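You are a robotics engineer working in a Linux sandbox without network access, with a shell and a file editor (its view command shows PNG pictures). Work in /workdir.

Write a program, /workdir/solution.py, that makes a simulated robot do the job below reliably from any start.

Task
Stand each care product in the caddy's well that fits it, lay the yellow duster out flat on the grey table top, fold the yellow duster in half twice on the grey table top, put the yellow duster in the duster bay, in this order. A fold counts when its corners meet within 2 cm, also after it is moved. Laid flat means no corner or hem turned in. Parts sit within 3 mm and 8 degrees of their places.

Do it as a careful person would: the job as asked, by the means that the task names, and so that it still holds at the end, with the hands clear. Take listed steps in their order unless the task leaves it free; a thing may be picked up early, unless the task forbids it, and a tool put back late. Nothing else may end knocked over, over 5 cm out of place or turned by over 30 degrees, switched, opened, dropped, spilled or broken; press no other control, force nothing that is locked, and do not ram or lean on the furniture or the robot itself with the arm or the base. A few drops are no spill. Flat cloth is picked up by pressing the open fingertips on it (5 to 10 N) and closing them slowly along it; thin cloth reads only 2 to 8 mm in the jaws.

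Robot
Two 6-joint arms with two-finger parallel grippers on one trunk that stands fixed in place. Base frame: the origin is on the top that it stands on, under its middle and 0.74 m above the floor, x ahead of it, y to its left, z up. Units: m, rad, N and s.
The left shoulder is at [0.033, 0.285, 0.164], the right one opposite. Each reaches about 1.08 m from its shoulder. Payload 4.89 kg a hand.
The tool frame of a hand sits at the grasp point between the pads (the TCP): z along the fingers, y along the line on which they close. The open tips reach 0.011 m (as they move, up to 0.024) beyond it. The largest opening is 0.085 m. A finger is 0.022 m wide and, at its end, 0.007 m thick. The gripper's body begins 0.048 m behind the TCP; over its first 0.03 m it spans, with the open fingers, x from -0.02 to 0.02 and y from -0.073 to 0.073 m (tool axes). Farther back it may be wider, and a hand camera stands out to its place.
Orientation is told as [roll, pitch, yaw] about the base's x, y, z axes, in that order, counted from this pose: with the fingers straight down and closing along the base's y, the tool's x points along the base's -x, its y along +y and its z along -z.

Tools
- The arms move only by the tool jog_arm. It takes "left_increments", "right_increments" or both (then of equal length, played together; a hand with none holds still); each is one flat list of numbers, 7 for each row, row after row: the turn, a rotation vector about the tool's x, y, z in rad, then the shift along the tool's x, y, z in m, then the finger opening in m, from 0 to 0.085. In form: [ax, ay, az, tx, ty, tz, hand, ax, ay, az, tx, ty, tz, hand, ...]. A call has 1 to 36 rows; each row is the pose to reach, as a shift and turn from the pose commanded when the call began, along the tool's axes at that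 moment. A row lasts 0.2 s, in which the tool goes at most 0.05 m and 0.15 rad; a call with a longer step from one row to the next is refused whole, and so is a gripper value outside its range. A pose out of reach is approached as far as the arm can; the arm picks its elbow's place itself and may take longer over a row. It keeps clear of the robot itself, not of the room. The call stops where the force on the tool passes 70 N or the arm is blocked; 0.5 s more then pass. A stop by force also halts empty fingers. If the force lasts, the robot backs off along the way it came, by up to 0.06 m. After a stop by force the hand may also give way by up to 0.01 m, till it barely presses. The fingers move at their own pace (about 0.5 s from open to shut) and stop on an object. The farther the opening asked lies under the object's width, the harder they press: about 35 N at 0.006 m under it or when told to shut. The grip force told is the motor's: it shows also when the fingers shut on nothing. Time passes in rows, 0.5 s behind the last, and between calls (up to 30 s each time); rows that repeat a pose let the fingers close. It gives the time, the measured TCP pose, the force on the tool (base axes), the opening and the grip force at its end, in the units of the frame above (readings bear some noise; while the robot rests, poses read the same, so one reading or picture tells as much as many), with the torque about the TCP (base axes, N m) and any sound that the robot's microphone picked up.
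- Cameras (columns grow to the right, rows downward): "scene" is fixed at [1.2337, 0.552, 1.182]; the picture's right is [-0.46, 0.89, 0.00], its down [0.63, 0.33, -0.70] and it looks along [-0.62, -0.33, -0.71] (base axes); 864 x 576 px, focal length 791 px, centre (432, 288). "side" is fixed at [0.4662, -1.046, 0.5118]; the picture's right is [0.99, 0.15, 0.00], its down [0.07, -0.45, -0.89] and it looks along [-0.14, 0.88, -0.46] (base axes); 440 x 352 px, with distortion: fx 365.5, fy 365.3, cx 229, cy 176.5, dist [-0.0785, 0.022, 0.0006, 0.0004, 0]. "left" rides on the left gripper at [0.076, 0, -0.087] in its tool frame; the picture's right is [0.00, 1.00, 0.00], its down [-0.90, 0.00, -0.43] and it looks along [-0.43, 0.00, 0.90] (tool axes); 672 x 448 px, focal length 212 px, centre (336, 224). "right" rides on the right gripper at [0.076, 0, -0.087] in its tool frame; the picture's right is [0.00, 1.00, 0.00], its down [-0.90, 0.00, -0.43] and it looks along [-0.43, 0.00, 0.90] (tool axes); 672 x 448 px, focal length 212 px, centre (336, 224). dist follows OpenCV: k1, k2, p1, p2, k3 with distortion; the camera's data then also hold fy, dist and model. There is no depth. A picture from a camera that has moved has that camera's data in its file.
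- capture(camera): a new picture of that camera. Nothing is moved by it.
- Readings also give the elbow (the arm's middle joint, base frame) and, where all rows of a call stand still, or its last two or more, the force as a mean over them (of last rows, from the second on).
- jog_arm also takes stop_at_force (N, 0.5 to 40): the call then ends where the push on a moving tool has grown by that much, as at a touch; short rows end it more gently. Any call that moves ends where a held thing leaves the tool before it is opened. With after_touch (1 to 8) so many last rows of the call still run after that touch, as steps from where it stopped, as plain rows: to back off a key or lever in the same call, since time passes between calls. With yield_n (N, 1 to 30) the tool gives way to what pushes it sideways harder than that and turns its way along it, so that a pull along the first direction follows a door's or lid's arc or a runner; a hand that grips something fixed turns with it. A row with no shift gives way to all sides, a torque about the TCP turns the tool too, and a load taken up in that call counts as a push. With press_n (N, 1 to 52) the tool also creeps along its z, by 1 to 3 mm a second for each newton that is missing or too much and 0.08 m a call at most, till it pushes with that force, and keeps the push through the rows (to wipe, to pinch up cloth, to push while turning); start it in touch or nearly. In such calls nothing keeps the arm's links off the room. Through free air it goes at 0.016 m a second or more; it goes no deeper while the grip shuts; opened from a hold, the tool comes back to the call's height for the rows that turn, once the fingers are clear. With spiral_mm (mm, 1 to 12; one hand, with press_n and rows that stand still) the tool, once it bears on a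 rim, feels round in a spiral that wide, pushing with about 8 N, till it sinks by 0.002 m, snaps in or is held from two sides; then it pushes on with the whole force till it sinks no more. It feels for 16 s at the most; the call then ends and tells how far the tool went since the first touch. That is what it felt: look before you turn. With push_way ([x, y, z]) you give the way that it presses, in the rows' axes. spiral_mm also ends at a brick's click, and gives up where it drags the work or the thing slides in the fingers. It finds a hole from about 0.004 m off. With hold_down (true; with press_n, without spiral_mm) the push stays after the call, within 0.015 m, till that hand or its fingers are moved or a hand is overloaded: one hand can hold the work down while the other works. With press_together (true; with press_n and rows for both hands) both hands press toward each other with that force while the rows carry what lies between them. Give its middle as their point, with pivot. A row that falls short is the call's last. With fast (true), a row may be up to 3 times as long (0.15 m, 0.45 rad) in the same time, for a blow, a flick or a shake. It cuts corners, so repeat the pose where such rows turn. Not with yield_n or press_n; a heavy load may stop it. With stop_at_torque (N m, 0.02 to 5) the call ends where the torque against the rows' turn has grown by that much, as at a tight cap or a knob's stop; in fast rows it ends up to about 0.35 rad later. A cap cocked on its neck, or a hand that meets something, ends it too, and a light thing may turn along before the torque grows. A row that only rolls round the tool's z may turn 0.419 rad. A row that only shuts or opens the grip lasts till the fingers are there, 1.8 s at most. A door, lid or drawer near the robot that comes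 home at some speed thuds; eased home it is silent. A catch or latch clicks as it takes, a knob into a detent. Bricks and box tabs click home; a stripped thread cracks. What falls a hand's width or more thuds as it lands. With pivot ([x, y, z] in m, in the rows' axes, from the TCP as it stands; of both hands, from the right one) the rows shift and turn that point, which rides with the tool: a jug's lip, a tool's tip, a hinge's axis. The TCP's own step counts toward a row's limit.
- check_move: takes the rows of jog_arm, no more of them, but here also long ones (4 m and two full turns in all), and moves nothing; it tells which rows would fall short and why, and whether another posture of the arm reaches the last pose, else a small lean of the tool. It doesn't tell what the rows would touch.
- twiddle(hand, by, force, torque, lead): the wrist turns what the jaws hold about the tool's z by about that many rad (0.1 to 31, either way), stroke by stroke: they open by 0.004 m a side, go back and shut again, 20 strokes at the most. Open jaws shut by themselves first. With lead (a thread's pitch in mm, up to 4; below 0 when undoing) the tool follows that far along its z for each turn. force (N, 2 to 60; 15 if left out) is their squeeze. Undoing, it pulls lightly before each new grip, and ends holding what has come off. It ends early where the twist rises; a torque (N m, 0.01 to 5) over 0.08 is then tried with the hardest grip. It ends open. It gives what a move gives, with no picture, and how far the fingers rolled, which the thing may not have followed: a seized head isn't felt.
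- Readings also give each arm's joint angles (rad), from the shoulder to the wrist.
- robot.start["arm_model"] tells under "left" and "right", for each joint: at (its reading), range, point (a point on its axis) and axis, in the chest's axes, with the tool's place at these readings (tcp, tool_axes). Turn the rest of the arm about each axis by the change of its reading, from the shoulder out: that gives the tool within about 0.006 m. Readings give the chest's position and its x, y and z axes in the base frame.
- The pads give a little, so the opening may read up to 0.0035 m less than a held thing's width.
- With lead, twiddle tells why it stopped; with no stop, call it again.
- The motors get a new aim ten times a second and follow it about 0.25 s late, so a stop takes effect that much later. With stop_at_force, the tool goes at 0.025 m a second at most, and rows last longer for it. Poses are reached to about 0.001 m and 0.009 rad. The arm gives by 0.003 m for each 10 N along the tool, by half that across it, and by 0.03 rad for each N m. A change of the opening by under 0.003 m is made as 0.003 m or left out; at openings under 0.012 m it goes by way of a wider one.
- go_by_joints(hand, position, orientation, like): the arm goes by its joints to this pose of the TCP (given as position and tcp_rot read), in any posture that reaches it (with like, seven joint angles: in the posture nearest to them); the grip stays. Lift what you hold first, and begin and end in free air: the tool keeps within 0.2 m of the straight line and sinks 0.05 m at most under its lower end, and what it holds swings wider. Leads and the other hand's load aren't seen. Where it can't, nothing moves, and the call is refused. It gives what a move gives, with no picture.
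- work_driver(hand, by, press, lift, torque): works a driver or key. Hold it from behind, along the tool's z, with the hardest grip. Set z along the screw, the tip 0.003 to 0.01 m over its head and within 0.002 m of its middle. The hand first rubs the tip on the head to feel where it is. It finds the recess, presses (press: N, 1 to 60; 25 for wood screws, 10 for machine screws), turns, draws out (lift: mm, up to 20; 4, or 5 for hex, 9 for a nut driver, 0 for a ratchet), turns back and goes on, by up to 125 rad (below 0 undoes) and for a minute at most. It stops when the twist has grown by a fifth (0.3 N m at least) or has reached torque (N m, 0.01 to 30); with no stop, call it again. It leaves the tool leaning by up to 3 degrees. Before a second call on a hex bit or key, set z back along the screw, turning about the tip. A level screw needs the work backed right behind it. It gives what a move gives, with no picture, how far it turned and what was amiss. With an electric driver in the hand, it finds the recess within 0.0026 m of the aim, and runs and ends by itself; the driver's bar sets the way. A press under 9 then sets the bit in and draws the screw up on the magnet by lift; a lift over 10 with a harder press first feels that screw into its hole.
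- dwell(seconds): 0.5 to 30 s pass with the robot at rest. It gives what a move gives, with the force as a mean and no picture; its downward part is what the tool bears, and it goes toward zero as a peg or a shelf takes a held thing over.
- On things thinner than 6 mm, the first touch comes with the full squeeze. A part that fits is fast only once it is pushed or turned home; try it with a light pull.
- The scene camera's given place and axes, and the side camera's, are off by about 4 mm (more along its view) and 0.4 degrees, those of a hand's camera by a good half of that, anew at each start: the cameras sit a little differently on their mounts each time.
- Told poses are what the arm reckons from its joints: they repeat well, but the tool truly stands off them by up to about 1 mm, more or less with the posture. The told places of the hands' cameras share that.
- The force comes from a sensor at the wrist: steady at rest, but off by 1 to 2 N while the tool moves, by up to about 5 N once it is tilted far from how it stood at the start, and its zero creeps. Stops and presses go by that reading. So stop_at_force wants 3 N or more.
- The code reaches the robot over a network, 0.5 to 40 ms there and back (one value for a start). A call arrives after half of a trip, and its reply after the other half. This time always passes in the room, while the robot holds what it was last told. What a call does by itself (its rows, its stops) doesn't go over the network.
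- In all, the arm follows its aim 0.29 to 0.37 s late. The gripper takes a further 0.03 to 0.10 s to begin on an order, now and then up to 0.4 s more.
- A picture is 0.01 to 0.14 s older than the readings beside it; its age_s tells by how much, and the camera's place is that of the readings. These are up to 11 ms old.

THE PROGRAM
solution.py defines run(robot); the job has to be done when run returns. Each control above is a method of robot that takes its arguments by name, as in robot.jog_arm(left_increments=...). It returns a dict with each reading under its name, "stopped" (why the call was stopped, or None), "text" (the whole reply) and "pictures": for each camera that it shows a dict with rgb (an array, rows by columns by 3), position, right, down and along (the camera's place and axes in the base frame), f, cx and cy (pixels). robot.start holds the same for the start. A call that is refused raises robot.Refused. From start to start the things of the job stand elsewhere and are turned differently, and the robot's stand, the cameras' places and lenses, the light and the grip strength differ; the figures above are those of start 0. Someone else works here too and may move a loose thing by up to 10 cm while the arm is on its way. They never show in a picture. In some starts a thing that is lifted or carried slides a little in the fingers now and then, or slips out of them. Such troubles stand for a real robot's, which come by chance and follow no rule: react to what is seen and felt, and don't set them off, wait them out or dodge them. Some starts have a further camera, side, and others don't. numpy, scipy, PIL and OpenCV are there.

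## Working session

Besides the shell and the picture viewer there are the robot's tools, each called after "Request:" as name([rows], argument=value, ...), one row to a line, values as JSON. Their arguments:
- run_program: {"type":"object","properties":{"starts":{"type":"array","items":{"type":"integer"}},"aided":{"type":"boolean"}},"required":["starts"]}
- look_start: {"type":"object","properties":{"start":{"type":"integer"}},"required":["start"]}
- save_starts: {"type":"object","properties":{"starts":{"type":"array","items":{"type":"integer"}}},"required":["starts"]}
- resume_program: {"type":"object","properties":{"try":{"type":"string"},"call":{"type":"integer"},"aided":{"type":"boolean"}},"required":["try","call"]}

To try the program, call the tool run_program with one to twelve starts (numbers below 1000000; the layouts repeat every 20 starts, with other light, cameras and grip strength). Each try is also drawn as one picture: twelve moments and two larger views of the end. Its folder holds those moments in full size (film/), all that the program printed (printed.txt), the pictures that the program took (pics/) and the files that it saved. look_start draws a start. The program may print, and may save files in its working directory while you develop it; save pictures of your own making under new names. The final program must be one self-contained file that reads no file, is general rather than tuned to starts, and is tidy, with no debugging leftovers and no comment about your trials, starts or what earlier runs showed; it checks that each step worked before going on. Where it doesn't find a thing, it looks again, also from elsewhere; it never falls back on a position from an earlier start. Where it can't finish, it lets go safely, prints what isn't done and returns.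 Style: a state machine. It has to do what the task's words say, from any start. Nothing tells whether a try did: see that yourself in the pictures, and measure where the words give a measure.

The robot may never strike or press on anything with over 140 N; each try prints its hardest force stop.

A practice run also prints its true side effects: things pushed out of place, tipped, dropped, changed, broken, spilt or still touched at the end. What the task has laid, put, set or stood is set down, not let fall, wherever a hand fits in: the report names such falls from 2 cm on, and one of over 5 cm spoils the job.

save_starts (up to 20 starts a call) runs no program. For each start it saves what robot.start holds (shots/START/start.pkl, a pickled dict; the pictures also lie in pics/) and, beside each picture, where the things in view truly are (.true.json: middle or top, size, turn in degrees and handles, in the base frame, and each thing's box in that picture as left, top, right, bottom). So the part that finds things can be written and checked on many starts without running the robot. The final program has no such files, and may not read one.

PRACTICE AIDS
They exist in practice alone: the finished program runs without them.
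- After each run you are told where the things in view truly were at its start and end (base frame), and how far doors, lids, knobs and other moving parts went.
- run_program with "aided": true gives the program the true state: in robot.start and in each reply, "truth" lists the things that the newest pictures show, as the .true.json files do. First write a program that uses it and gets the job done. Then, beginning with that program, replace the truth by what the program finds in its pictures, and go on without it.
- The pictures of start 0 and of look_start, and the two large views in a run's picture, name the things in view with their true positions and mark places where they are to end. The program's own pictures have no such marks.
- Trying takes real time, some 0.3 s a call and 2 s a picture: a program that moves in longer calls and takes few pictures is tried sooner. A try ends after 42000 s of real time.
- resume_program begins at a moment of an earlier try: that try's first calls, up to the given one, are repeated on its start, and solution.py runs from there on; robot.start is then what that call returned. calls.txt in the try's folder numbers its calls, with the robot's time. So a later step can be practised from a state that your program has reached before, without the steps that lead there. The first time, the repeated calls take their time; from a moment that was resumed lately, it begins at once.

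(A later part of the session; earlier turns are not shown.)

```bash
cd /workdir; cat src/40_pictures* src/42_fit* src/43_products* src/44_outline*
```

```text
# ---------------------------------------------------------------- pictures


def sampled(image, pixels):
    """The image's values at these pixels, interpolated; zero outside it."""
    flat = np.float32(pixels).reshape(-1, 2)
    padded = np.resize(flat, (max(1, -(-len(flat) // 1024)), 1024, 2))
    values = cv2.remap(image, padded, None, cv2.INTER_LINEAR).reshape(-1, *image.shape[2:])
    return values[:len(flat)].reshape(pixels.shape[:-1] + image.shape[2:])


def blurred(image, sigma):
    return cv2.GaussianBlur(image, (0, 0), sigma)


class Picture:
    """A hand camera's picture, with the table's grey as its white and the arms masked."""

    def __init__(self, shot, arms, mount=np.zeros(6)):
        self.shot = shot
        self.focal, self.centre = shot["f"], np.array([shot["cx"], shot["cy"]]) - 0.5
        self.remount(mount)
        rgb = np.asarray(shot["rgb"], np.float32) + 2
        size = rgb.shape[1::-1]
        pixels = np.stack(np.meshgrid(*(np.arange(1.5, n, 4) for n in size)), -1)
        hidden = self.covered(self.rays(pixels), arms)
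        self.free = np.float32(cv2.resize(np.float32(~hidden), size) > 0.75)
        self.colour = rgb / self.table_grey(rgb[2::4, 2::4], self.on_plane(pixels, 0.0), ~hidden)

    def remount(self, mount):
        """Set the camera's place and axes, corrected by a turn and a shift in its own frame."""
        told = np.array([self.shot[key] for key in ("right", "down", "along")])
        self.axes = Rotation.from_rotvec(mount[:3]).as_matrix() @ told
        self.place = self.shot["position"] + mount[3:] @ told

    def covered(self, rays, balls):
        centres, radii = balls[0] - self.place, balls[1]
        reach = dot(centres, centres) - radii ** 2
        ahead = (reach > 0.02 ** 2) & (centres @ self.axes[2] > 0)
        return (np.float32(rays) @ np.float32(centres[ahead] / np.sqrt(reach[ahead, None])).T > 1).any(-1)

    @staticmethod
    def table_grey(rgb, places, free):
        dull = rgb.min(-1) > 0.68 * rgb.max(-1)
        near = (np.abs(places[..., 0] - 0.28) < 0.25) & (np.abs(places[..., 1]) < 0.55)
        samples = rgb[free & dull & near & (rgb.mean(-1) > 60)]
        return np.median(samples if len(samples) > 200 else rgb[free], 0)

    def project(self, points):
        local = (points - self.place) @ self.axes.T
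        return self.centre + self.focal * local[..., :2] / np.maximum(local[..., 2:], 1e-3)

    def rays(self, pixels):
        return unit(at_height((pixels - self.centre) / self.focal, 1.0) @ self.axes)

    def on_plane(self, pixels, z):
        rays = self.rays(pixels)
        return self.place + rays * ((self.place[2] - z) / np.maximum(-rays[..., 2:], 1e-3))

    def sees(self, pixels):
        return sampled(self.free, pixels) > 0.99

    @cached_property
    def tints(self):
        """log(red / green), log(blue / green) and log(green) for each pixel."""
        red, green, blue = np.moveaxis(np.log(blurred(self.colour, 0.7) + 0.02), -1, 0)
        return np.dstack([red - green, blue - green, green])

    @cached_property
    def slopes(self):
        """How fast brightness and colour change across and down the picture, in shade as in light."""
        smooth = blurred(self.colour, 0.7)
        level = blurred(self.colour, 2.0) + 0.08
        slopes = []
        for order in ((1, 0), (0, 1)):
            slope = cv2.Scharr(smooth, cv2.CV_32F, *order) / (32 * level)
            grey = slope.mean(-1, keepdims=True)
            slopes.append(grey + 2.0 * (slope - grey))
        return slopes

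    @cached_property
    def grain(self):
        """The edges as a field: twice their direction, with a length of one where they are clear."""
        x, y = self.slopes
        field = np.dstack([dot(y, y) - dot(x, x), -2 * dot(x, y)])
        return blurred(field / (dot(x, x) + dot(y, y) + 0.004)[..., None], 0.8)


def yellowness(colour):
    """Near 0 for the table, up to 0.3 for oak, over 0.4 for the duster."""
    return 1 - colour[..., 2] / np.maximum(colour[..., :2].min(-1), 0.05)


# ---------------------------------------------------------------- seeing rigid things

MOUNT_SPREAD = (0.004,) * 3 + (0.003,) * 3
POSTURE_SPREAD = (0.002,) * 3 + (0.0008,) * 3


def unhidden(picture, points, things):
    """Which of these points none of the things hides from the camera."""
    clear = picture.sees(picture.project(points))
    probes = points[:, None] + np.arange(0.003, 0.13, 0.004)[:, None] * unit(picture.place - points)[:, None]
    for thing, margin in things:
        clear &= thing.distance(probes).min(-1) > margin
    return clear


def nearest_edges(picture, thing, others, reach):
    """Wire points that show, with the normal there, the nearest edge's pixel and its weight."""
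    wire = thing.wire
    index = np.flatnonzero(wire.shown((picture.place - thing.origin) @ thing.axes))
    points = thing.origin + wire.points[index] @ thing.axes.T
    clear = unhidden(picture, points, [(thing, -0.0006)] + [(other, 0.0015) for other in others])
    index, points = index[clear], points[clear]
    pixels = picture.project(points)
    tangents = picture.project(points + wire.tangents[index] @ thing.axes.T) - pixels
    normals = unit(across(tangents))
    offsets = np.arange(-reach - 0.5, reach + 0.51, 0.5)
    x, y = (sampled(slope, pixels[:, None] + offsets[:, None] * normals[:, None]) for slope in picture.slopes)
    a, b = normals.T[:, :, None, None]
    strength = norm(a * x + b * y) - 0.7 * norm(a * y - b * x)
    before, middle, after = strength[:, :-2], strength[:, 1:-1], strength[:, 2:]
    peaks = np.where((middle >= before) & (middle > after), np.clip(middle - 0.015, 0, None), 0)
    clarity = peaks / (peaks + 0.06)
    pick = np.arange(len(index)), (clarity * np.exp(-0.5 * (offsets[1:-1] / reach) ** 2)).argmax(1)
    bend = np.minimum((before + after - 2 * middle)[pick], -1e-6)
    found = offsets[1:-1][pick[1]] + 0.25 * np.clip((before - after)[pick] / bend, -1, 1)
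    length = np.minimum(norm(tangents) / 3, 1.0)
    return wire.points[index], normals, pixels + found[:, None] * normals, length, clarity[pick]


def fit(pictures, make, spreads, others=(), reaches=(5, 3, 2, 1.5)):
    """Fit make(change) to the edges in the pictures; gives the change and the share of edges met."""
    spreads = np.asarray(spreads, float)
    change, met = np.zeros(len(spreads)), 0.0

    def misses(x):
        thing = make(x * spreads)
        return np.concatenate([dot(picture.project(thing.origin + points @ thing.axes.T) - pixels, normals)
                               for picture, (points, normals, pixels, _, _) in zip(pictures, edges)])

    for reach in reaches:
        thing = make(change * spreads)
        edges = [nearest_edges(picture, thing, others, reach) for picture in pictures]
        length, clarity = (np.concatenate([found[k] for found in edges]) for k in (3, 4))
        for _ in range(4):
            miss = misses(change)
            slopes = np.column_stack([(misses(change + 0.01 * step) - miss) / 0.01 for step in np.eye(len(change))])
            weighted = slopes.T * 2.0 * length * clarity / (1 + (3 * miss / reach) ** 2)
            change -= np.linalg.solve(weighted @ slopes + np.eye(len(change)), weighted @ miss + change)
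        met = length @ (np.minimum(2.5 * clarity, 1) / (1 + (misses(change) / 0.8) ** 4)) / (length.sum() + 2.0)
    return change * spreads, met


def edge_likeness(picture, wire, origins, axes):
    """For many placings of a wire: the edge length met in the picture, that in view, and all of it."""
    placing, index = np.nonzero(wire.shown(np.einsum("ni,nij->nj", picture.place - origins, axes)))
    points, tangents = (np.einsum("nij,nj->ni", axes[placing], part[index]) for part in (wire.points, wire.tangents))
    points += origins[placing]
    pixels = picture.project(points)
    x, y = (picture.project(points + tangents) - pixels).T
    length = np.clip(np.hypot(x, y), 1e-6, 50)
    grain, seen = sampled(picture.grain, pixels), picture.sees(pixels)
    agreement = (grain[:, 0] * (x * x - y * y) + grain[:, 1] * 2 * x * y) / length
    return np.array([np.bincount(placing, values, len(origins)) for values in (agreement * seen, length * seen, length)])


def likeness(pictures, measure, model, origins, axes):
    """The mean of a measure over the pictures, each counting by how much of the thing it shows."""
    scores = []
    for first in range(0, len(origins), 4000):
        part = slice(first, first + 4000)
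        met, seen, full = np.stack([measure(picture, model, origins[part], axes[part]) for picture in pictures], 1)
        full = np.maximum(full, 1e-12)
        scores.append((met / full).sum(0) / ((seen / full).sum(0) + 0.3))
    return np.concatenate(scores)


def spread_out(xs, ys):
    return at_height(np.stack(np.meshgrid(xs, ys), -1).reshape(-1, 2), 0.0)


def fit_caddy(pictures, caddy, others=(), reaches=(5, 3, 2, 1.5)):
    def make(change):
        return Caddy(caddy.origin + (*change[:2], 0), caddy.yaw + change[2])

    change, met = fit(pictures, make, (0.01, 0.01, 0.05), others, reaches)
    return make(change), met


def find_caddy(pictures, others=()):
    """Search the table for the caddy; gives it and the share of its edges that were met."""
    places = spread_out(np.arange(0.10, 0.44, 0.005), np.arange(0.08, 0.58, 0.005))
    wire = Caddy.wire
    sparse = Wire(wire.points[::4], wire.tangents[::4], wire.faces[:, ::4], wire.sharp[::4])
    for yaws in ((0.0,), np.arange(-0.5, 0.51, 0.04)):
        origins, turns = np.tile(places, (len(yaws), 1)), np.repeat(yaws, len(places))
        best = likeness(pictures, edge_likeness, sparse, origins, turned_axes(turns)).argmax()
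        caddy, met = fit_caddy(pictures, Caddy(origins[best], turns[best]), others)
        if met > 0.5:
            break
    return caddy, met


def calibrate(pictures, caddy):
    """Find how a camera sits on its mount from pictures of the caddy, taken with different turns.

    Each picture may be a little off by itself, as the arm is in each posture.
    """
    def make(change):
        for picture, own in zip(pictures, change[9:].reshape(-1, 6)):
            picture.remount(change[3:9] + own)
        return Caddy(caddy.origin + (*change[:2], 0), caddy.yaw + change[2])

    spreads = (0.01, 0.01, 0.05) + MOUNT_SPREAD + POSTURE_SPREAD * len(pictures)
    change, met = fit(pictures, make, spreads, reaches=(8, 6, 4, 3, 2, 1.5))
    return make(change), change[3:9], met


TABLE_SIZE = np.array([0.70, 1.20])


def find_table(pictures):
    """The table top's least and greatest (x, y), from the first long edges ahead and to the right."""
    xs, ys = np.arange(0.25, 0.76, 0.003), np.arange(-0.10, -0.86, -0.003)
    plane = spread_out(xs, ys).reshape(len(ys), len(xs), 3)
    edges = []
    for places, lines, along in ((xs, plane[ys > -0.42].swapaxes(0, 1), (0, 0.003, 0)),
                                 (ys, plane[:, xs < 0.48], (0.003, 0, 0))):
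        met, seen = 0.0, 0.0
        for picture in pictures:
            pixels = picture.project(lines)
            heading, free = direction(2 * bearing(picture.project(lines + along) - pixels)), picture.sees(pixels)
            met, seen = met + (free * dot(sampled(picture.grain, pixels), heading)).sum(1), seen + free.sum(1)
        straight = met / (seen + 10)
        edges.append(places[np.argmax(straight > 0.6 * straight.max())])
    front, right = edges
    return np.array([[front - TABLE_SIZE[0], right], [front, right + TABLE_SIZE[1]]])


def colour_likeness(picture, skin, origins, axes):
    """For many placings of a product: the area with the right colour, that in view, and all of it."""
    points, normals, colours = skin
    eyes = unit(np.einsum("ni,nij->nj", picture.place - origins, axes) - points.mean(0))
    areas = eyes @ normals.T
    placing, index = np.nonzero(areas > 0.3 * norm(normals))
    pixels = picture.project(origins[placing] + np.einsum("nij,nj->ni", axes[placing], points[index]))
    middle, spread = np.moveaxis(np.array(list(COLOURS.values()))[colours[index]], 1, 0)
    off = (sampled(picture.tints, pixels) - middle) / spread
    area, seen = areas[placing, index], picture.sees(pixels)
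    return np.array([np.bincount(placing, values, len(origins))
                     for values in (area * seen * np.exp(-dot(off, off) / 4), area * seen, area)])


def product_likeness(pictures, product):
    """How well edges and colours speak for each of a product's placings, from 0 to 1."""
    kind, origins = product.kind, np.reshape(product.origin, (-1, 3))
    axes = np.broadcast_to(product.axes, (len(origins), 3, 3))
    colour = likeness(pictures, colour_likeness, kind.skin, origins, axes)
    likely = np.argsort(-colour)[:6000]
    edges = np.zeros(len(origins))
    edges[likely] = likeness(pictures, edge_likeness, kind.wire, origins[likely], axes[likely])
    return np.sqrt(np.maximum(edges, 0) * colour)


def fit_product(pictures, product, others, slack=0.0):
    """Fit a standing or lying product; with slack it may rest higher and aslant, as on cloth."""
    half = product.kind.height / 2

    def make(change):
        yaw, tilt = product.yaw + change[3], product.tilt + change[4]
        return Product(product.kind, product.middle + change[:3] - half * turned_axes(yaw, tilt)[:, 2], yaw, tilt)

    turns = product.kind.square or not product.upright
    spreads = (0.005, 0.005, 0.0005 + 0.01 * slack, 0.2 if turns else 1e-6, 1e-6 + 0.2 * slack)
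    change, met = fit(pictures, make, spreads, others)
    return make(change), met


def busy(pictures, points):
    """Which of these points have edges around them in most of the pictures that show them."""
    votes = 0
    for picture in pictures:
        pixels = picture.project(points)
        edges = cv2.dilate(np.uint8(norm(picture.grain) > 0.25), np.ones((29, 29), np.uint8))
        votes = votes + picture.sees(pixels) * (sampled(edges, pixels) - 0.6)
    return votes > 0


def rated(pictures, product, others, slack=0.0):
    """The product fitted anew, and how sure the pictures make it."""
    product, met = fit_product(pictures, product, others, slack)
    return product_likeness(pictures, product)[0] * math.sqrt(met), product


def sightings(pictures, kind, places, tilt, others, slack=0.0):
    """The best few (likeness, product) for a kind that rests with this tilt on one of these places."""
    rise = kind.height / 2 * math.cos(tilt) + kind.radius * math.sin(tilt)
    heights = (rise,) if tilt else (0.2 * kind.height, kind.height)
    places = places[np.any([busy(pictures, places + height * UP) for height in heights], 0)] + rise * UP
    for other in others:
        places = places[other.distance(places) > 0.5 * kind.radius]
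    if not len(places):
        return []
    yaws = np.arange(24) * math.pi / 12 if tilt else np.arange(4 if kind.square else 1) * math.pi / 8
    yaws, middles = np.repeat(yaws, len(places)), np.tile(places, (len(yaws), 1))
    origins = middles - kind.height / 2 * turned_axes(yaws, tilt)[..., 2]
    scores, found = product_likeness(pictures, Product(kind, origins, yaws, tilt)), []
    while len(found) < 4 and scores.max() > 0.12:
        best = scores.argmax()
        found.append(rated(pictures, Product(kind, origins[best], yaws[best], tilt), others, slack))
        scores[(norm(middles - middles[best]) < 0.015) & (np.cos(yaws - yaws[best]) > 0)] = 0
    return found


def in_plain_view(picture, product, others):
    points = product.point(np.linspace(0.1, 1.0, 4)[:, None] * product.kind.height)
    pixels = picture.project(points)
    return (norm(product.middle - picture.place) < 0.45 and np.abs(pixels[:, 0] - picture.centre[0]).max() < 280
            and pixels[:, 1].min() > 12 and unhidden(picture, points, [(other, 0.004) for other in others]).all())


def fit_held(picture, product, others):
    """Fit a held product, whose yaw is the hand's: it may have slid and tilted between the pads."""
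    kind, axes = product.kind, turned_axes(product.yaw)

    def shifted(start, change):
        tilt = start.tilt + change[3]
        pivot = start.point(kind.grip_height) + axes @ change[:3]
        return Product(kind, pivot - kind.grip_height * turned_axes(start.yaw, tilt)[:, 2], start.yaw, tilt)

    found = []
    for out, down, tilt in [(0, 0, 0)] + list(itertools.product((0, -0.005, 0.005), (0.005, 0.011), (0, -0.1, 0.1))):
        start = shifted(product, np.array([out, 0, -down, tilt]))
        change, met = fit([picture], lambda change: shifted(start, change), (0.001, 0.001, 0.0015, 0.012), others, (3, 2, 1.5))
        found.append((met - 0.06 * bool(down) - 0.03 * bool(out) - 0.03 * bool(tilt), shifted(start, change)))
        if found[0][0] > 0.88:
            break
    return max(found, key=lambda pair: pair[0])


# ---------------------------------------------------------------- seeing the duster

SIDE = 0.32
MAP_CORNER, MAP_CELL, MAP_SHAPE = np.array([0.0, -0.66]), 0.0015, (440, 880)
MAP = MAP_CORNER + MAP_CELL * np.stack(np.indices(MAP_SHAPE), -1)


def disc(radius):
    size = 2 * round(radius / MAP_CELL) + 1
    return cv2.getStructuringElement(cv2.MORPH_ELLIPSE, (size, size))


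@dataclass
class Corner:
    """A corner of an outline with its two edges, as directions and straight lengths."""
    place: np.ndarray
    edges: np.ndarray
    lengths: np.ndarray

    @property
    def angle(self):
        return math.acos(np.clip(self.edges[0] @ self.edges[1], -1, 1))

    @property
    def inward(self):
        return unit(self.edges.sum(0))


class Outline:
    """The duster's outline on the table, counterclockwise in even steps."""
    STEP = 0.002

    def __init__(self, mask, unseen):
        contour = max(cv2.findContours(np.uint8(mask), cv2.RETR_EXTERNAL, cv2.CHAIN_APPROX_NONE)[0], key=len)
        cells = contour[:, 0, ::-1]
        line = ndimage.gaussian_filter1d(MAP_CORNER + MAP_CELL * cells, 1.0, axis=0, mode="wrap")
        line = np.vstack([line, line[:1]])
        way = np.concatenate([[0], np.cumsum(norm(np.diff(line, axis=0)))])
        steps = np.arange(0, way[-1], self.STEP)
        self.points = np.stack([np.interp(steps, way, line[:, k]) for k in range(2)], -1)
        if dot(across(self.points), np.roll(self.points, -1, 0)).sum() < 0:
            self.points = self.points[::-1]
        self.area = mask.sum() * MAP_CELL ** 2
        self.middle = MAP[mask].mean(0)
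        self.cut = cv2.dilate(np.uint8(unseen), disc(0.004))[tuple(cells.T)].mean()
        self.corners = self.find_corners()

    def run(self, index, first, last):
        """The points from first to last (m) along the outline, counted from one of them."""
        steps = np.arange(round(abs(first) / self.STEP), round(abs(last) / self.STEP) + 1)
        return self.points[(index + int(np.sign(last)) * steps) % len(self.points)]

    def edge(self, index, way):
        """The straight edge that leaves a point: a point on it, its direction and its length."""
        near = self.run(index, 0.008, way * 0.04)
        heading = unit(near[-4:].mean(0) - near[:4].mean(0))
        points = self.run(index, 0.0, way * 1.6 * SIDE)
        chords = unit(points[5:] - points[0])
        bulge = np.tril(np.abs(across(chords) @ (points[5:] - points[0]).T)).max(1)
        bent = np.flatnonzero(bulge > 0.004 + 0.035 * norm(points[5:] - points[0]))
        end = points[5:][bent[0] - 1 if len(bent) else -1]
        return near.mean(0), heading, norm(end - points[0])

    def find_corners(self):
        reach = round(0.016 / self.STEP)
        ahead, behind = (np.roll(self.points, k, 0) - self.points for k in (-reach, reach))
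        bend = wrap(bearing(ahead) - bearing(-behind))
        peaks = (bend == ndimage.maximum_filter1d(bend, 2 * reach + 1, mode="wrap")) & (bend > 0.5)
        corners = []
        for index in np.flatnonzero(peaks):
            (a, u, m), (b, v, n) = self.edge(index, 1), self.edge(index, -1)
            place = self.points[index]
            if abs(across(u) @ v) > 0.5:
                crossing = a + u * (across(b - a) @ v) / (across(u) @ v)
                place = crossing if norm(crossing - place) < 0.006 else place
            corners.append(Corner(place, np.array([u, v]), np.array([m, n])))
        return corners

    def distance(self, points):
        """How far points lie outside the outline."""
        contour = np.float32(self.points)
        return np.array([-cv2.pointPolygonTest(contour, (float(x), float(y)), True) for x, y in points])

    def inward(self, point):
        """The direction from a point of the outline into the cloth."""
        around = direction(np.arange(36) * math.pi / 18)
        return unit(around[self.distance(point + 0.04 * around) < 0].sum(0) + 0.01 * (self.middle - point))

    @cached_property
    def frame(self):
        """The corners, counterclockwise, between the four straight lines that follow the outline best."""
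        corners = cv2.boxPoints(cv2.minAreaRect(np.float32(self.points))).astype(float)
        if across(corners[1] - corners[0]) @ (corners[2] - corners[1]) < 0:
            corners = corners[::-1]
        normals, offsets = [], []
        for a, b in zip(corners, np.roll(corners, -1, 0)):
            along, inside = np.array([unit(b - a), across(unit(b - a))]) @ (self.points - (a + b) / 2).T
            near = (np.abs(along) < 0.4 * norm(b - a)) & (inside < 0.04)
            slope, offset = np.polyfit(along[near], inside[near], 1) if near.sum() > 20 else (0.0, 0.0)
            normals.append(across(unit(b - a)) - np.clip(slope, -0.3, 0.3) * unit(b - a))
            offsets.append(normals[-1] @ (a + b) / 2 + offset)
        return np.array([np.linalg.solve([normals[i - 1], normals[i]], [offsets[i - 1], offsets[i]]) for i in range(4)])

    @property
    def sides(self):
        return norm(np.roll(self.frame, -1, 0) - self.frame)

    @property
    def dent(self):
        """How far the cloth falls short of its frame, as it does at a turned-in corner."""
        return self.distance(np.linspace(self.frame, np.roll(self.frame, -1, 0), 20).reshape(-1, 2)).max()


class TableMap:
    """Finds the duster from above, and remembers the yellow paint marks that it must ignore."""

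    def __init__(self):
        self.marks = np.zeros(MAP_SHAPE, bool)

    @staticmethod
    def yellow(picture, caddy, points):
        """Which of these points look like the duster, and which are in view."""
        over_caddy = caddy.footprint(points) < 0.015
        pixels = picture.project(at_height(points, np.where(over_caddy, BAY_FLOOR + 0.004, 0.002)))
        colour = sampled(picture.colour, pixels)
        seen = picture.sees(pixels) & (norm(points - caddy.to_base((-0.02, 0, 0))[:2]) > 0.07)
        return seen & (yellowness(colour) > np.where(over_caddy, 0.38, 0.29)) & (colour[..., 0] > 0.3), seen

    def outline(self, picture, caddy):
        yellow, seen = self.yellow(picture, caddy, MAP)
        yellow = cv2.morphologyEx(np.uint8(yellow), cv2.MORPH_OPEN, disc(0.0015)) > 0
        labels, count = ndimage.label(yellow & ~self.marks)
        sizes = np.bincount(labels.ravel())[1:]
        if not count or sizes.max() * MAP_CELL ** 2 < 0.008:
            return None
        cloth = ndimage.binary_fill_holes(labels == 1 + sizes.argmax())
        apart = seen & (cv2.dilate(np.uint8(cloth), disc(0.02)) == 0) & (caddy.footprint(MAP) > 0.015)
        self.marks[apart] = cv2.dilate(np.uint8(yellow & apart), disc(0.003))[apart] > 0
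        cloth |= yellow & self.marks & (cv2.morphologyEx(np.uint8(cloth), cv2.MORPH_CLOSE, disc(0.12)) > 0)
        return Outline(cloth, ~seen)
```

```bash
cd /workdir; cat src/50_plan* src/55_pinch* src/60_scene*
```

```text
# ---------------------------------------------------------------- planning looks and grips

CAMERA = np.array([0.076, 0.0, -0.087])
STANDING_LEANS = (0.0, -0.2, 0.26, -0.35, 0.45, 0.7, 0.95)
FALLEN_LEANS = (-0.65, 0.95, -0.5, 1.1, -0.8, 0.8, 1.25, -0.3, 0.5, 0.0)
PAD_INSET, PICK_PLAY, PLACE_PLAY = 0.010, 0.028, 0.010


def view_poses(hands, hand, target, distance, things):
    """The poses from which a hand's camera looks down on a point from this far, the plainest first."""
    yaws, pitches = (grid.ravel() for grid in np.meshgrid(np.arange(12) * math.pi / 6, (0, -0.3, 0.3, -0.55, 0.55)))
    poses = make_pose([0, 0, 0], yaws, pitches)
    poses[:, :3] = target - tool_axes(poses) @ (CAMERA + distance * unit([-0.15, 0, 1]))
    poses = hands.arm[hand].unwound(poses)
    clear = hands.gap(hand, poses, OPEN, things, hands.parked[OTHER[hand]]) > 0.015
    poses = poses[clear & hands.reachable(hand, poses)]
    return poses[np.argsort(np.abs(poses[:, 4]) + 0.1 * np.abs(poses[:, 3]))]


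def grip_pose(product, yaw, lean):
    """The pose that has the pads on a product at its grip height, the hand leaning from its axis."""
    kind = product.kind
    pitch = lean + product.tilt * np.cos(yaw - product.yaw)
    pose = make_pose(product.point(kind.grip_height), yaw, pitch)
    tip_above_table = pose[..., 2] - PAD_INSET * np.cos(pitch) - 0.011 * np.abs(np.sin(pitch))
    pose[..., 2] += np.maximum(0.002 - tip_above_table, 0)
    pose[..., :3] -= (tip_length(kind.width) - PAD_INSET) * tool_axes(pose)[..., 2]
    return pose


def hover_rise(product):
    kind = product.kind
    return 0.035 + (kind.height - kind.grip_height if product.upright else kind.radius + 0.02)


@dataclass
class Grip:
    """How a product sits in a hand: its foot in the tool frame, and the hand's lean from its axis."""
    kind: Kind
    foot: np.ndarray
    lean: float

    @classmethod
    def of(cls, product, pose):
        foot = (product.origin - pose[:3]) @ tool_axes(pose)
        return cls(product.kind, foot, pose[4] - product.tilt * math.cos(pose[3] - product.yaw))

    def product(self, pose):
        return Product(self.kind, pose[:3] + tool_axes(pose) @ self.foot, pose[3], pose[4] - self.lean)

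    def pose(self, foot, yaw):
        """The hand's pose that has the product upright on this point."""
        pose = make_pose(foot, yaw, self.lean)
        pose[..., :3] -= tool_axes(pose) @ self.foot
        return pose

    @property
    def balls(self):
        axis = -np.array([-math.sin(self.lean), 0, math.cos(self.lean)])
        radius = self.kind.radius * (1.3 if self.kind.square else 1.0)
        return strung([(self.foot + 0.5 * radius * axis, self.foot + (self.kind.height - 0.5 * radius) * axis, 8, radius)])


@dataclass
class Transfer:
    cost: float
    hand: str
    product: Product
    goal: Product
    lean: float
    pick: np.ndarray
    place: np.ndarray


def best_hold(hands, hand, product, lean, play, things):
    """The best (cost, pose) for reaching down to a product, or None."""
    kind = product.kind
    count = 2 if not product.upright else 4 if kind.square else 24
    poses = hands.arm[hand].unwound(grip_pose(product, product.yaw + np.arange(count) * 2 * math.pi / count, lean))
    poses = poses[np.abs(poses[:, 4]) < 1.3]
    if not len(poses):
        return None
    column = np.array([moved(poses, (0, 0, rise)) for rise in (0.0, 0.02, 0.04, 0.065, 0.095, 0.125)])
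    gaps = hands.gap(hand, column, min(OPEN, kind.width + play), things, hands.parked[OTHER[hand]]).min(0)
    costs = np.maximum(0.014 - gaps, 0) * 150 + 0.15 * np.abs(poses[:, 3]) + 2.0 * np.abs(poses[:, 4])
    costs[(gaps < 0.002) | ~hands.reachable(hand, column).all(0)] = np.inf
    best = np.argmin(costs)
    return (costs[best], poses[best]) if np.isfinite(costs[best]) else None


def plan_transfer(hands, product, goals, things):
    """The best Transfer of a product to the first of these goals that it can be brought to, or None."""
    picks = {}
    for goal in goals:
        plans = []
        for lean, hand in itertools.product(STANDING_LEANS if product.upright else FALLEN_LEANS, HANDS):
            if product.upright and plans and min(plan.cost for plan in plans) < 4.0 * abs(lean):
                break
            if (lean, hand) not in picks:
                picks[lean, hand] = (best_hold(hands, hand, product, lean, PICK_PLAY, things)
                                     or best_hold(hands, hand, product, lean, PLACE_PLAY, things))
            pick = picks[lean, hand]
            place = pick and best_hold(hands, hand, goal, lean, PLACE_PLAY, things)
            if place:
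                change = 0.0 if norm(hands.aim[OTHER[hand]] - hands.parked[OTHER[hand]]) < 0.05 else 0.4
                plans.append(Transfer(pick[0] + place[0] + change, hand, product, goal, lean, pick[1], place[1]))
        if plans:
            return min(plans, key=lambda plan: plan.cost)
    return None


def roomy_opening(hands, hand, pose, kind, things):
    """As wide an opening for reaching round a product as its neighbours allow."""
    column = np.array([moved(pose, (0, 0, rise)) for rise in (0.0, 0.02, 0.04)])
    for play in np.linspace(PICK_PLAY, PLACE_PLAY, 4):
        opening = min(OPEN, kind.width + play)
        if hands.gap(hand, column, opening, things, hands.parked[OTHER[hand]]).min() > 0.002:
            break
    return opening


# ---------------------------------------------------------------- planning how to carry cloth

PINCH_FORCE, HOVER, TIP = 7.0, 0.07, tip_length(0.0)
SWEEP, FLAP, INSET = 0.05, 0.012, 0.017
STOW_DEPTH, FOLD_BOW = 0.05, 0.6
SKIM, LANDED, HEM_LANDED = 0.11, 0.004, 0.016


@dataclass
class Pinch:
    """Two fingers sweep cloth up along the line `inward` and meet at `place`.

    At a hem the inner finger stands still, elsewhere both move. The hand leans to the
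    left of that line by `lean`. The way lists the fingertips' stations as (x, y, z, turn, bow):
    the turn counts from the pinch, and the bow tilts the hand away from the cloth.
    """
    place: np.ndarray
    inward: np.ndarray
    opening: float = SWEEP
    at_hem: bool = True
    lean: float = 0.0
    way: np.ndarray = None

    @classmethod
    def of_hem(cls, point, inward, opening=SWEEP):
        return cls(point + (opening + FLAP) * inward, inward, opening)

    def poses(self, arm, flipped):
        """The hand's poses: above the cloth, on it, closed, and along the way."""
        first = self.place - self.at_hem * self.inward * self.opening / 2
        stations = np.vstack([[*first, HOVER, 0, 0], [*first, 0, 0, 0], [*self.place, 0, 0, 0], self.way])
        side = 1 if flipped else -1
        turns = bearing(self.inward) + side * math.pi / 2 + stations[:, 3]
        poses = make_pose(stations[:, :3], turns, side * self.lean, -side * stations[:, 4])
        poses[:, 2] += 0.011 * abs(math.sin(self.lean)) + 0.007 * np.abs(np.sin(stations[:, 4]))
        poses[:, :3] -= TIP * tool_axes(poses)[..., 2]
        poses[:, 3] += arm.unwound(poses[0])[3] - poses[0, 3]
        return poses


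def turned(v, angle):
    return v * math.cos(angle) + across(v) * math.sin(angle)


def middle_of(pinches):
    return np.mean([pinch.place for pinch in pinches], 0)


def with_way(pinches, stations, stretch=0.0):
    """The pinches, led as one rigid pair whose middle passes these stations."""
    led = []
    for pinch in pinches:
        offset = pinch.place - middle_of(pinches)
        offset = offset + unit(offset) * stretch / 2
        way = [[*(turned(offset, turn) + (x, y)), z, turn, bow] for x, y, z, turn, bow in stations]
        led.append(replace(pinch, way=np.array(way)))
    return led


def laying_way(pinches, turn, heading, end, length, run, bow=0.0):
    """Stations that lift cloth of this length clear, let its lower hem skim the table, and lay it out."""
    middle, start, top = middle_of(pinches), end - run * heading, length + 0.04
    return [[*middle, min(0.09, length - 0.03), 0, 0],
            [*(middle + start) / 2, max(0.5 * top + 0.09, min(top, 0.2)), turn / 2, 0],
            [*start, top, turn, 0],
            [*start + 0.01 * heading, length + 0.015, turn, 0],
            [*start + SKIM * heading, length - 0.025, turn, 0],
            [*end, HEM_LANDED if pinches[0].at_hem else LANDED, turn, bow]]


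def trailing_way(start, outward, heading, end, height, floor):
    """Stations that draw cloth along a curve, so low that most of it lies on what it passes over."""
    reach = norm(end - start)
    guides = np.array([start, start + 0.3 * reach * outward, end - 0.8 * reach * heading, end])
    share = np.linspace(0, 1, 13)[:, None]
    curve = sum(math.comb(3, k) * share ** k * (1 - share) ** (3 - k) * guide for k, guide in enumerate(guides))
    turns = np.unwrap(bearing(np.vstack([outward, curve[2:] - curve[:-2], heading])))
    heights = np.minimum(height, floor + LANDED + 0.8 * norm(curve - end))
    heights[:3] = 0.02, 0.04, height
    return np.column_stack([curve, heights, turns - turns[0], np.zeros(len(curve))])


def plan_pinches(hands, pinches, things):
    """The (cost, {hand: (pinch, poses)}) that carries out these pinches best, or None."""
    options = {}
    for hand, index, flipped in itertools.product(HANDS, range(len(pinches)), (False, True)):
        poses = pinches[index].poses(hands.arm[hand], flipped)
        passed = np.linspace(poses[:-1], poses[1:], 3, axis=1)[:, 1:]
        body = hands.arm[hand].body(passed, pinches[index].opening)
        balls = whole(body)
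        gap = np.minimum(own_gap(body) - OWN_MARGIN, room_gap(balls, things)).min()
        if gap > 0 and hands.reachable(hand, poses).all():
            cost = 0.2 * np.abs(poses[:, 3]).mean() + norm(poses[:, :2] - hands.arm[hand].foot[:2]).mean()
            options[hand, index, flipped] = (cost, gap, balls, poses)
    plans = []
    for keys in itertools.combinations(options, len(pinches)):
        if len({key[0] for key in keys}) == len({key[1] for key in keys}) == len(pinches):
            costs, gaps, balls, poses = zip(*(options[key] for key in keys))
            idle = OTHER[keys[0][0]]
            other = balls[1] if len(keys) > 1 else whole(hands.body(idle, hands.parked[idle]))
            gap = min(*gaps, ball_gap(balls[0], other).min() - ARMS_MARGIN)
            if gap > 0:
                plan = {key[0]: (pinches[key[1]], way) for key, way in zip(keys, poses)}
                plans.append((sum(costs) + 100 * max(0.015 - gap, 0), plan))
    return min(plans, key=lambda plan: plan[0], default=None)


def best_plan(hands, options, things):
    """The best plan for one of these (cost, pinches), or None."""
    best_cost, best = np.inf, None
    for cost, pinches in sorted(options, key=lambda option: option[0]):
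        if cost + 0.45 * len(pinches) + 0.5 > best_cost:
            break
        plan = plan_pinches(hands, pinches, things)
        if plan and cost + plan[0] < best_cost:
            best_cost, best = cost + plan[0], plan[1]
    return best


class Workspace:
    """The free part of the table beside the caddy, and the ways to lay the duster there."""

    def __init__(self, table, caddy):
        self.caddy, self.front = caddy, table[1, 0]
        self.left = min(caddy.to_base((x, -BLOCK_HALF[1], 0))[1] for x in (-0.06, 0.27))
        self.middle = np.array([self.front - 0.225, min(0.0, self.left - 0.22)])

    def hangs(self, pinch):
        """Ways to lift the duster by one point and lay it out lengthwise."""
        heading = np.array([0.0, -1.0])
        turn = np.clip(wrap(bearing(heading) - bearing(-pinch.inward)), -1.6, 1.6)
        for x, y, share in itertools.product((0.0, 0.04), (0.0, 0.05), (1.0, 0.5, 0.0)):
            end = np.array([self.middle[0] + 0.02 + x, max(self.left - 0.61 - y, -0.46)])
            way = laying_way([pinch], share * turn, heading, end, 0.40, 0.50)
            yield 5 * (x + y) + 1 - share, with_way([pinch], way)

    def spreads(self, pinches, bodies, length):
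        """Ways to lift the duster by two points and lay it out; it lies towards one of `bodies` from them."""
        for y, run, sign, body in itertools.product((0, -0.04, 0.03, -0.09, -0.14), (0.36, 0.33, 0.29), (-1, 1), bodies):
            heading = np.array([sign, 0.0])
            turn = wrap(bearing(heading) - bearing(-body))
            if abs(turn) < 2.1:
                end = self.middle + (0, y) + (length - SIDE / 2) * heading
                way = laying_way(pinches, turn, heading, end, length, run)
                yield 8 * abs(y) + 15 * (0.36 - run) + 0.5 * abs(turn), with_way(pinches, way, 0.003)

    def folds(self, ends, headings, bow):
        """Ways to lift the duster by both ends of its middle line and lay it down double."""
        line = unit(ends[1] - ends[0])
        length = SIDE / 2 - SWEEP / 2
        leans = (0.0, 0.2) if norm(ends[1] - ends[0]) > 0.25 else (0.25, 0.35, 0.45, 0.6)
        shifts = ((0, 0), (0, -0.05), (0.04, 0), (0, -0.1), (0.04, -0.05), (-0.03, 0), (0, 0.04), (0.07, -0.1))
        for lean, sign, heading, shift in itertools.product(leans, (-1, 1), np.array(headings, float), shifts):
            inward, inset = sign * across(line), INSET + (0.008 if lean else 0.0)
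            pinches = [Pinch(end + way * inset * line, inward, at_hem=False, lean=way * sign * lean)
                       for end, way in zip(ends, (1, -1))]
            turn = wrap(bearing(heading) - bearing(-inward))
            end = self.middle + shift + (length - SIDE / 4) * heading
            end[1] = min(end[1], self.left - 0.06 + 0.24 * min(heading[1], 0))
            if abs(turn) < 2.1:
                way = laying_way(pinches, turn, heading, end, length, 0.24, bow)
                yield 8 * norm(np.array(shift)) + 2 * lean + 0.5 * abs(turn), with_way(pinches, way, 0.002)

    def stows(self, point, inward):
        """Ways to draw the folded duster into the bay by the middle of a fold, which one finger pushes up."""
        pinch = Pinch(point + STOW_DEPTH * inward, inward, STOW_DEPTH + 0.008)
        heading = self.caddy.axes[:2, 1]
        end = self.caddy.to_base((*BAY_MIDDLE, 0))[:2] + (SIDE / 4 - 0.02) * heading
        way = trailing_way(pinch.place, -inward, heading, end, WALL_TOP + 0.025, BAY_FLOOR + 0.003)
        for bow in (0.45, 0.3, 0.0):
            way[-2:, 4] = 0.5 * bow, bow
            yield 10 * (0.45 - bow), with_way([pinch], way)


# ---------------------------------------------------------------- what is known of the table

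SURE, DOUBTFUL = 0.32, 0.22
CALM = 0.25


class Scene:
    """Takes the pictures and keeps track of table, caddy and products."""

    def __init__(self, hands):
        self.hands = hands
        self.mounts = {hand: np.zeros(6) for hand in HANDS}
        self.recent = deque(maxlen=8)
        self.table = self.caddy = None
        self.loose, self.last_seen = {}, {}
        self.seated, self.given_up = [], []

    def products(self, without=None):
        seats = [self.caddy.seat(kind) for kind in self.seated]
        return [product for product in seats + list(self.loose.values()) if product.kind != without]

    def things(self, without=None):
        return [self.caddy] + self.products(without) if self.caddy else []

    @property
    def missing(self):
        return [kind for kind in KINDS if kind not in (*self.loose, *self.seated, *self.given_up)]

    def note(self, product):
        kind = product.kind
        self.forget(kind)
        self.last_seen[kind] = product.middle
        if product.upright and norm(product.origin - self.caddy.seat(kind).origin) < 0.0045:
            self.seated.append(kind)
        else:
            self.loose[kind] = product

    def forget(self, kind):
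        self.loose.pop(kind, None)
        self.seated = [other for other in self.seated if other != kind]

    def see(self, hand):
        """A picture from a hand's camera, once the arm has come to rest."""
        hands = self.hands
        time.sleep(CALM)
        shot = hands.call("capture", camera=hand)["pictures"][hand]
        arms = [hands.arm[arm].body(hands.pose(arm), np.clip(hands.width(arm), 0, OPEN)) for arm in HANDS]
        self.recent.append(Picture(shot, joined(*map(whole, arms)), self.mounts[hand]))
        return self.recent[-1]

    def look_at(self, target, distance, choice=0):
        """Look down on a point with whichever hand can; choice picks another side to look from."""
        hands, things = self.hands, self.things()
        for hand in sorted(HANDS, key=lambda hand: abs(target[1] - 0.08 - hands.arm[hand].foot[1])):
            poses = view_poses(hands, hand, target, distance, things)
            if choice:
                poses = poses[np.abs(poses[:, 4]) > 0.1]
            if len(poses):
                hands.arrange({hand: poses[3 * choice % len(poses)]}, things)
                return self.see(hand)
        raise Trouble("no pose to look from")

    def calibrate(self, hand):
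        """Look at the caddy from several sides, which tells how the hand's camera is mounted."""
        hands, things = self.hands, self.things()
        poses = view_poses(hands, hand, self.caddy.to_base(BLOCK_TOP * UP), 0.19, things)
        pictures = []
        while len(poses) and len(pictures) < 3:
            pose, poses = poses[0], poses[np.abs(wrap(poses[:, 3] - poses[0, 3])) > 1.2]
            poses = poses[np.argsort(np.abs(poses[:, 4]) + 0.2 * np.abs(poses[:, 3] - pose[3]))]
            try:
                hands.arrange({hand: pose}, things, lowest=0.09)
            except Trouble:
                continue
            pictures.append(self.see(hand))
        if len(pictures) > 1:
            caddy, mount, met = calibrate(pictures, self.caddy)
            if met > 0.65:
                self.caddy, self.mounts[hand] = caddy, mount

    def refit_caddy(self, picture, held=()):
        """Fit the caddy to a picture, and search for it if it has been moved; tells whether it showed."""
        caddy, met = fit_caddy([picture], self.caddy, self.products() + list(held))
        if met < 0.55:
            caddy, met = find_caddy([picture], held)
            caddy, met = fit_caddy([picture], caddy, [*map(caddy.seat, self.seated), *held])
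        if met >= 0.55:
            self.caddy = caddy
        return met >= 0.55

    def places(self, pictures):
        """Points of the table and the caddy that a product could rest on, as far as they are in view."""
        places = spread_out(*(np.arange(low + 0.01, high, 0.005) for low, high in self.table.T))
        places = places[np.any([picture.sees(picture.project(places)) & (norm(places - picture.place) < 0.6)
                                for picture in pictures], 0)]
        on_block = self.caddy.distance(at_height(places, 0.02)) < 0
        places[:, 2] = np.where(on_block, BLOCK_TOP, np.where(self.caddy.footprint(places) < 0, BAY_FLOOR, 0))
        return places

    def find(self, pictures, tilt=0.0, rise=0.0, slack=0.0):
        """Look in these pictures for the missing products, resting with this tilt."""
        places, found = self.places(pictures) + rise * UP, []
        wells = np.array([self.caddy.seat(kind).origin for kind in KINDS])
        for kind in self.missing:
            others = self.products()
            found += sightings(pictures, kind, np.vstack([places, wells]), tilt, others, slack)
        for score, product in sorted(found, key=lambda pair: -pair[0]):
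            vacant = all(other.distance(product.middle) > 0.004 for other in self.products())
            if score > SURE + 0.04 * slack and vacant and product.kind in self.missing:
                self.note(product)

    def review(self, picture):
        """Check the products that a picture shows plainly, and forget those that are no longer there."""
        for product in self.products():
            others = self.products(product.kind)
            if product.upright and in_plain_view(picture, product, others):
                score, fitted = rated([picture], product, others)
                if score < DOUBTFUL:
                    self.forget(product.kind)
                elif product.kind in self.loose and norm(fitted.origin - product.origin) > 0.005:
                    self.note(fitted)

    def bare(self, spot, radius):
        """Whether the newest picture of a spot on the table shows no cloth there."""
        points = spot + at_height(radius * np.array([0.5, 1.0])[:, None, None] * direction(np.arange(12) * math.pi / 6), 0.0)
        for picture in reversed(self.recent):
            pixels = picture.project(points)
            if picture.sees(pixels).all():
                return (yellowness(sampled(picture.colour, pixels)) < 0.25).all()
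        return False

    def free_spots(self, product):
        """Places on the table to stand a product for a while, the handiest first."""
        spots = spread_out(np.arange(0.24, self.table[1, 0] - 0.08, 0.04), np.arange(-0.42, 0.2, 0.04))
        room = room_gap((spots[:, None] + 0.02 * UP, np.array([product.kind.radius])), self.things(product.kind))
        costs = (norm(spots[:, :2] - (0.36, -0.12)) + 0.5 * norm(spots[:, :2] - product.middle[:2])
                 + 5 * np.maximum(0.08 - room, 0))
        if product.upright and product.origin[2] < 0.003:
            costs[norm(spots - product.origin) < 0.06] = np.inf
        order = [i for i in np.argsort(costs) if room[i] > 0.03 and np.isfinite(costs[i])]
        bare = (spots[i] for i in order if self.bare(spots[i], product.kind.radius + 0.015))
        return [Product(product.kind, spot) for spot in itertools.islice(bare, 8)]
```

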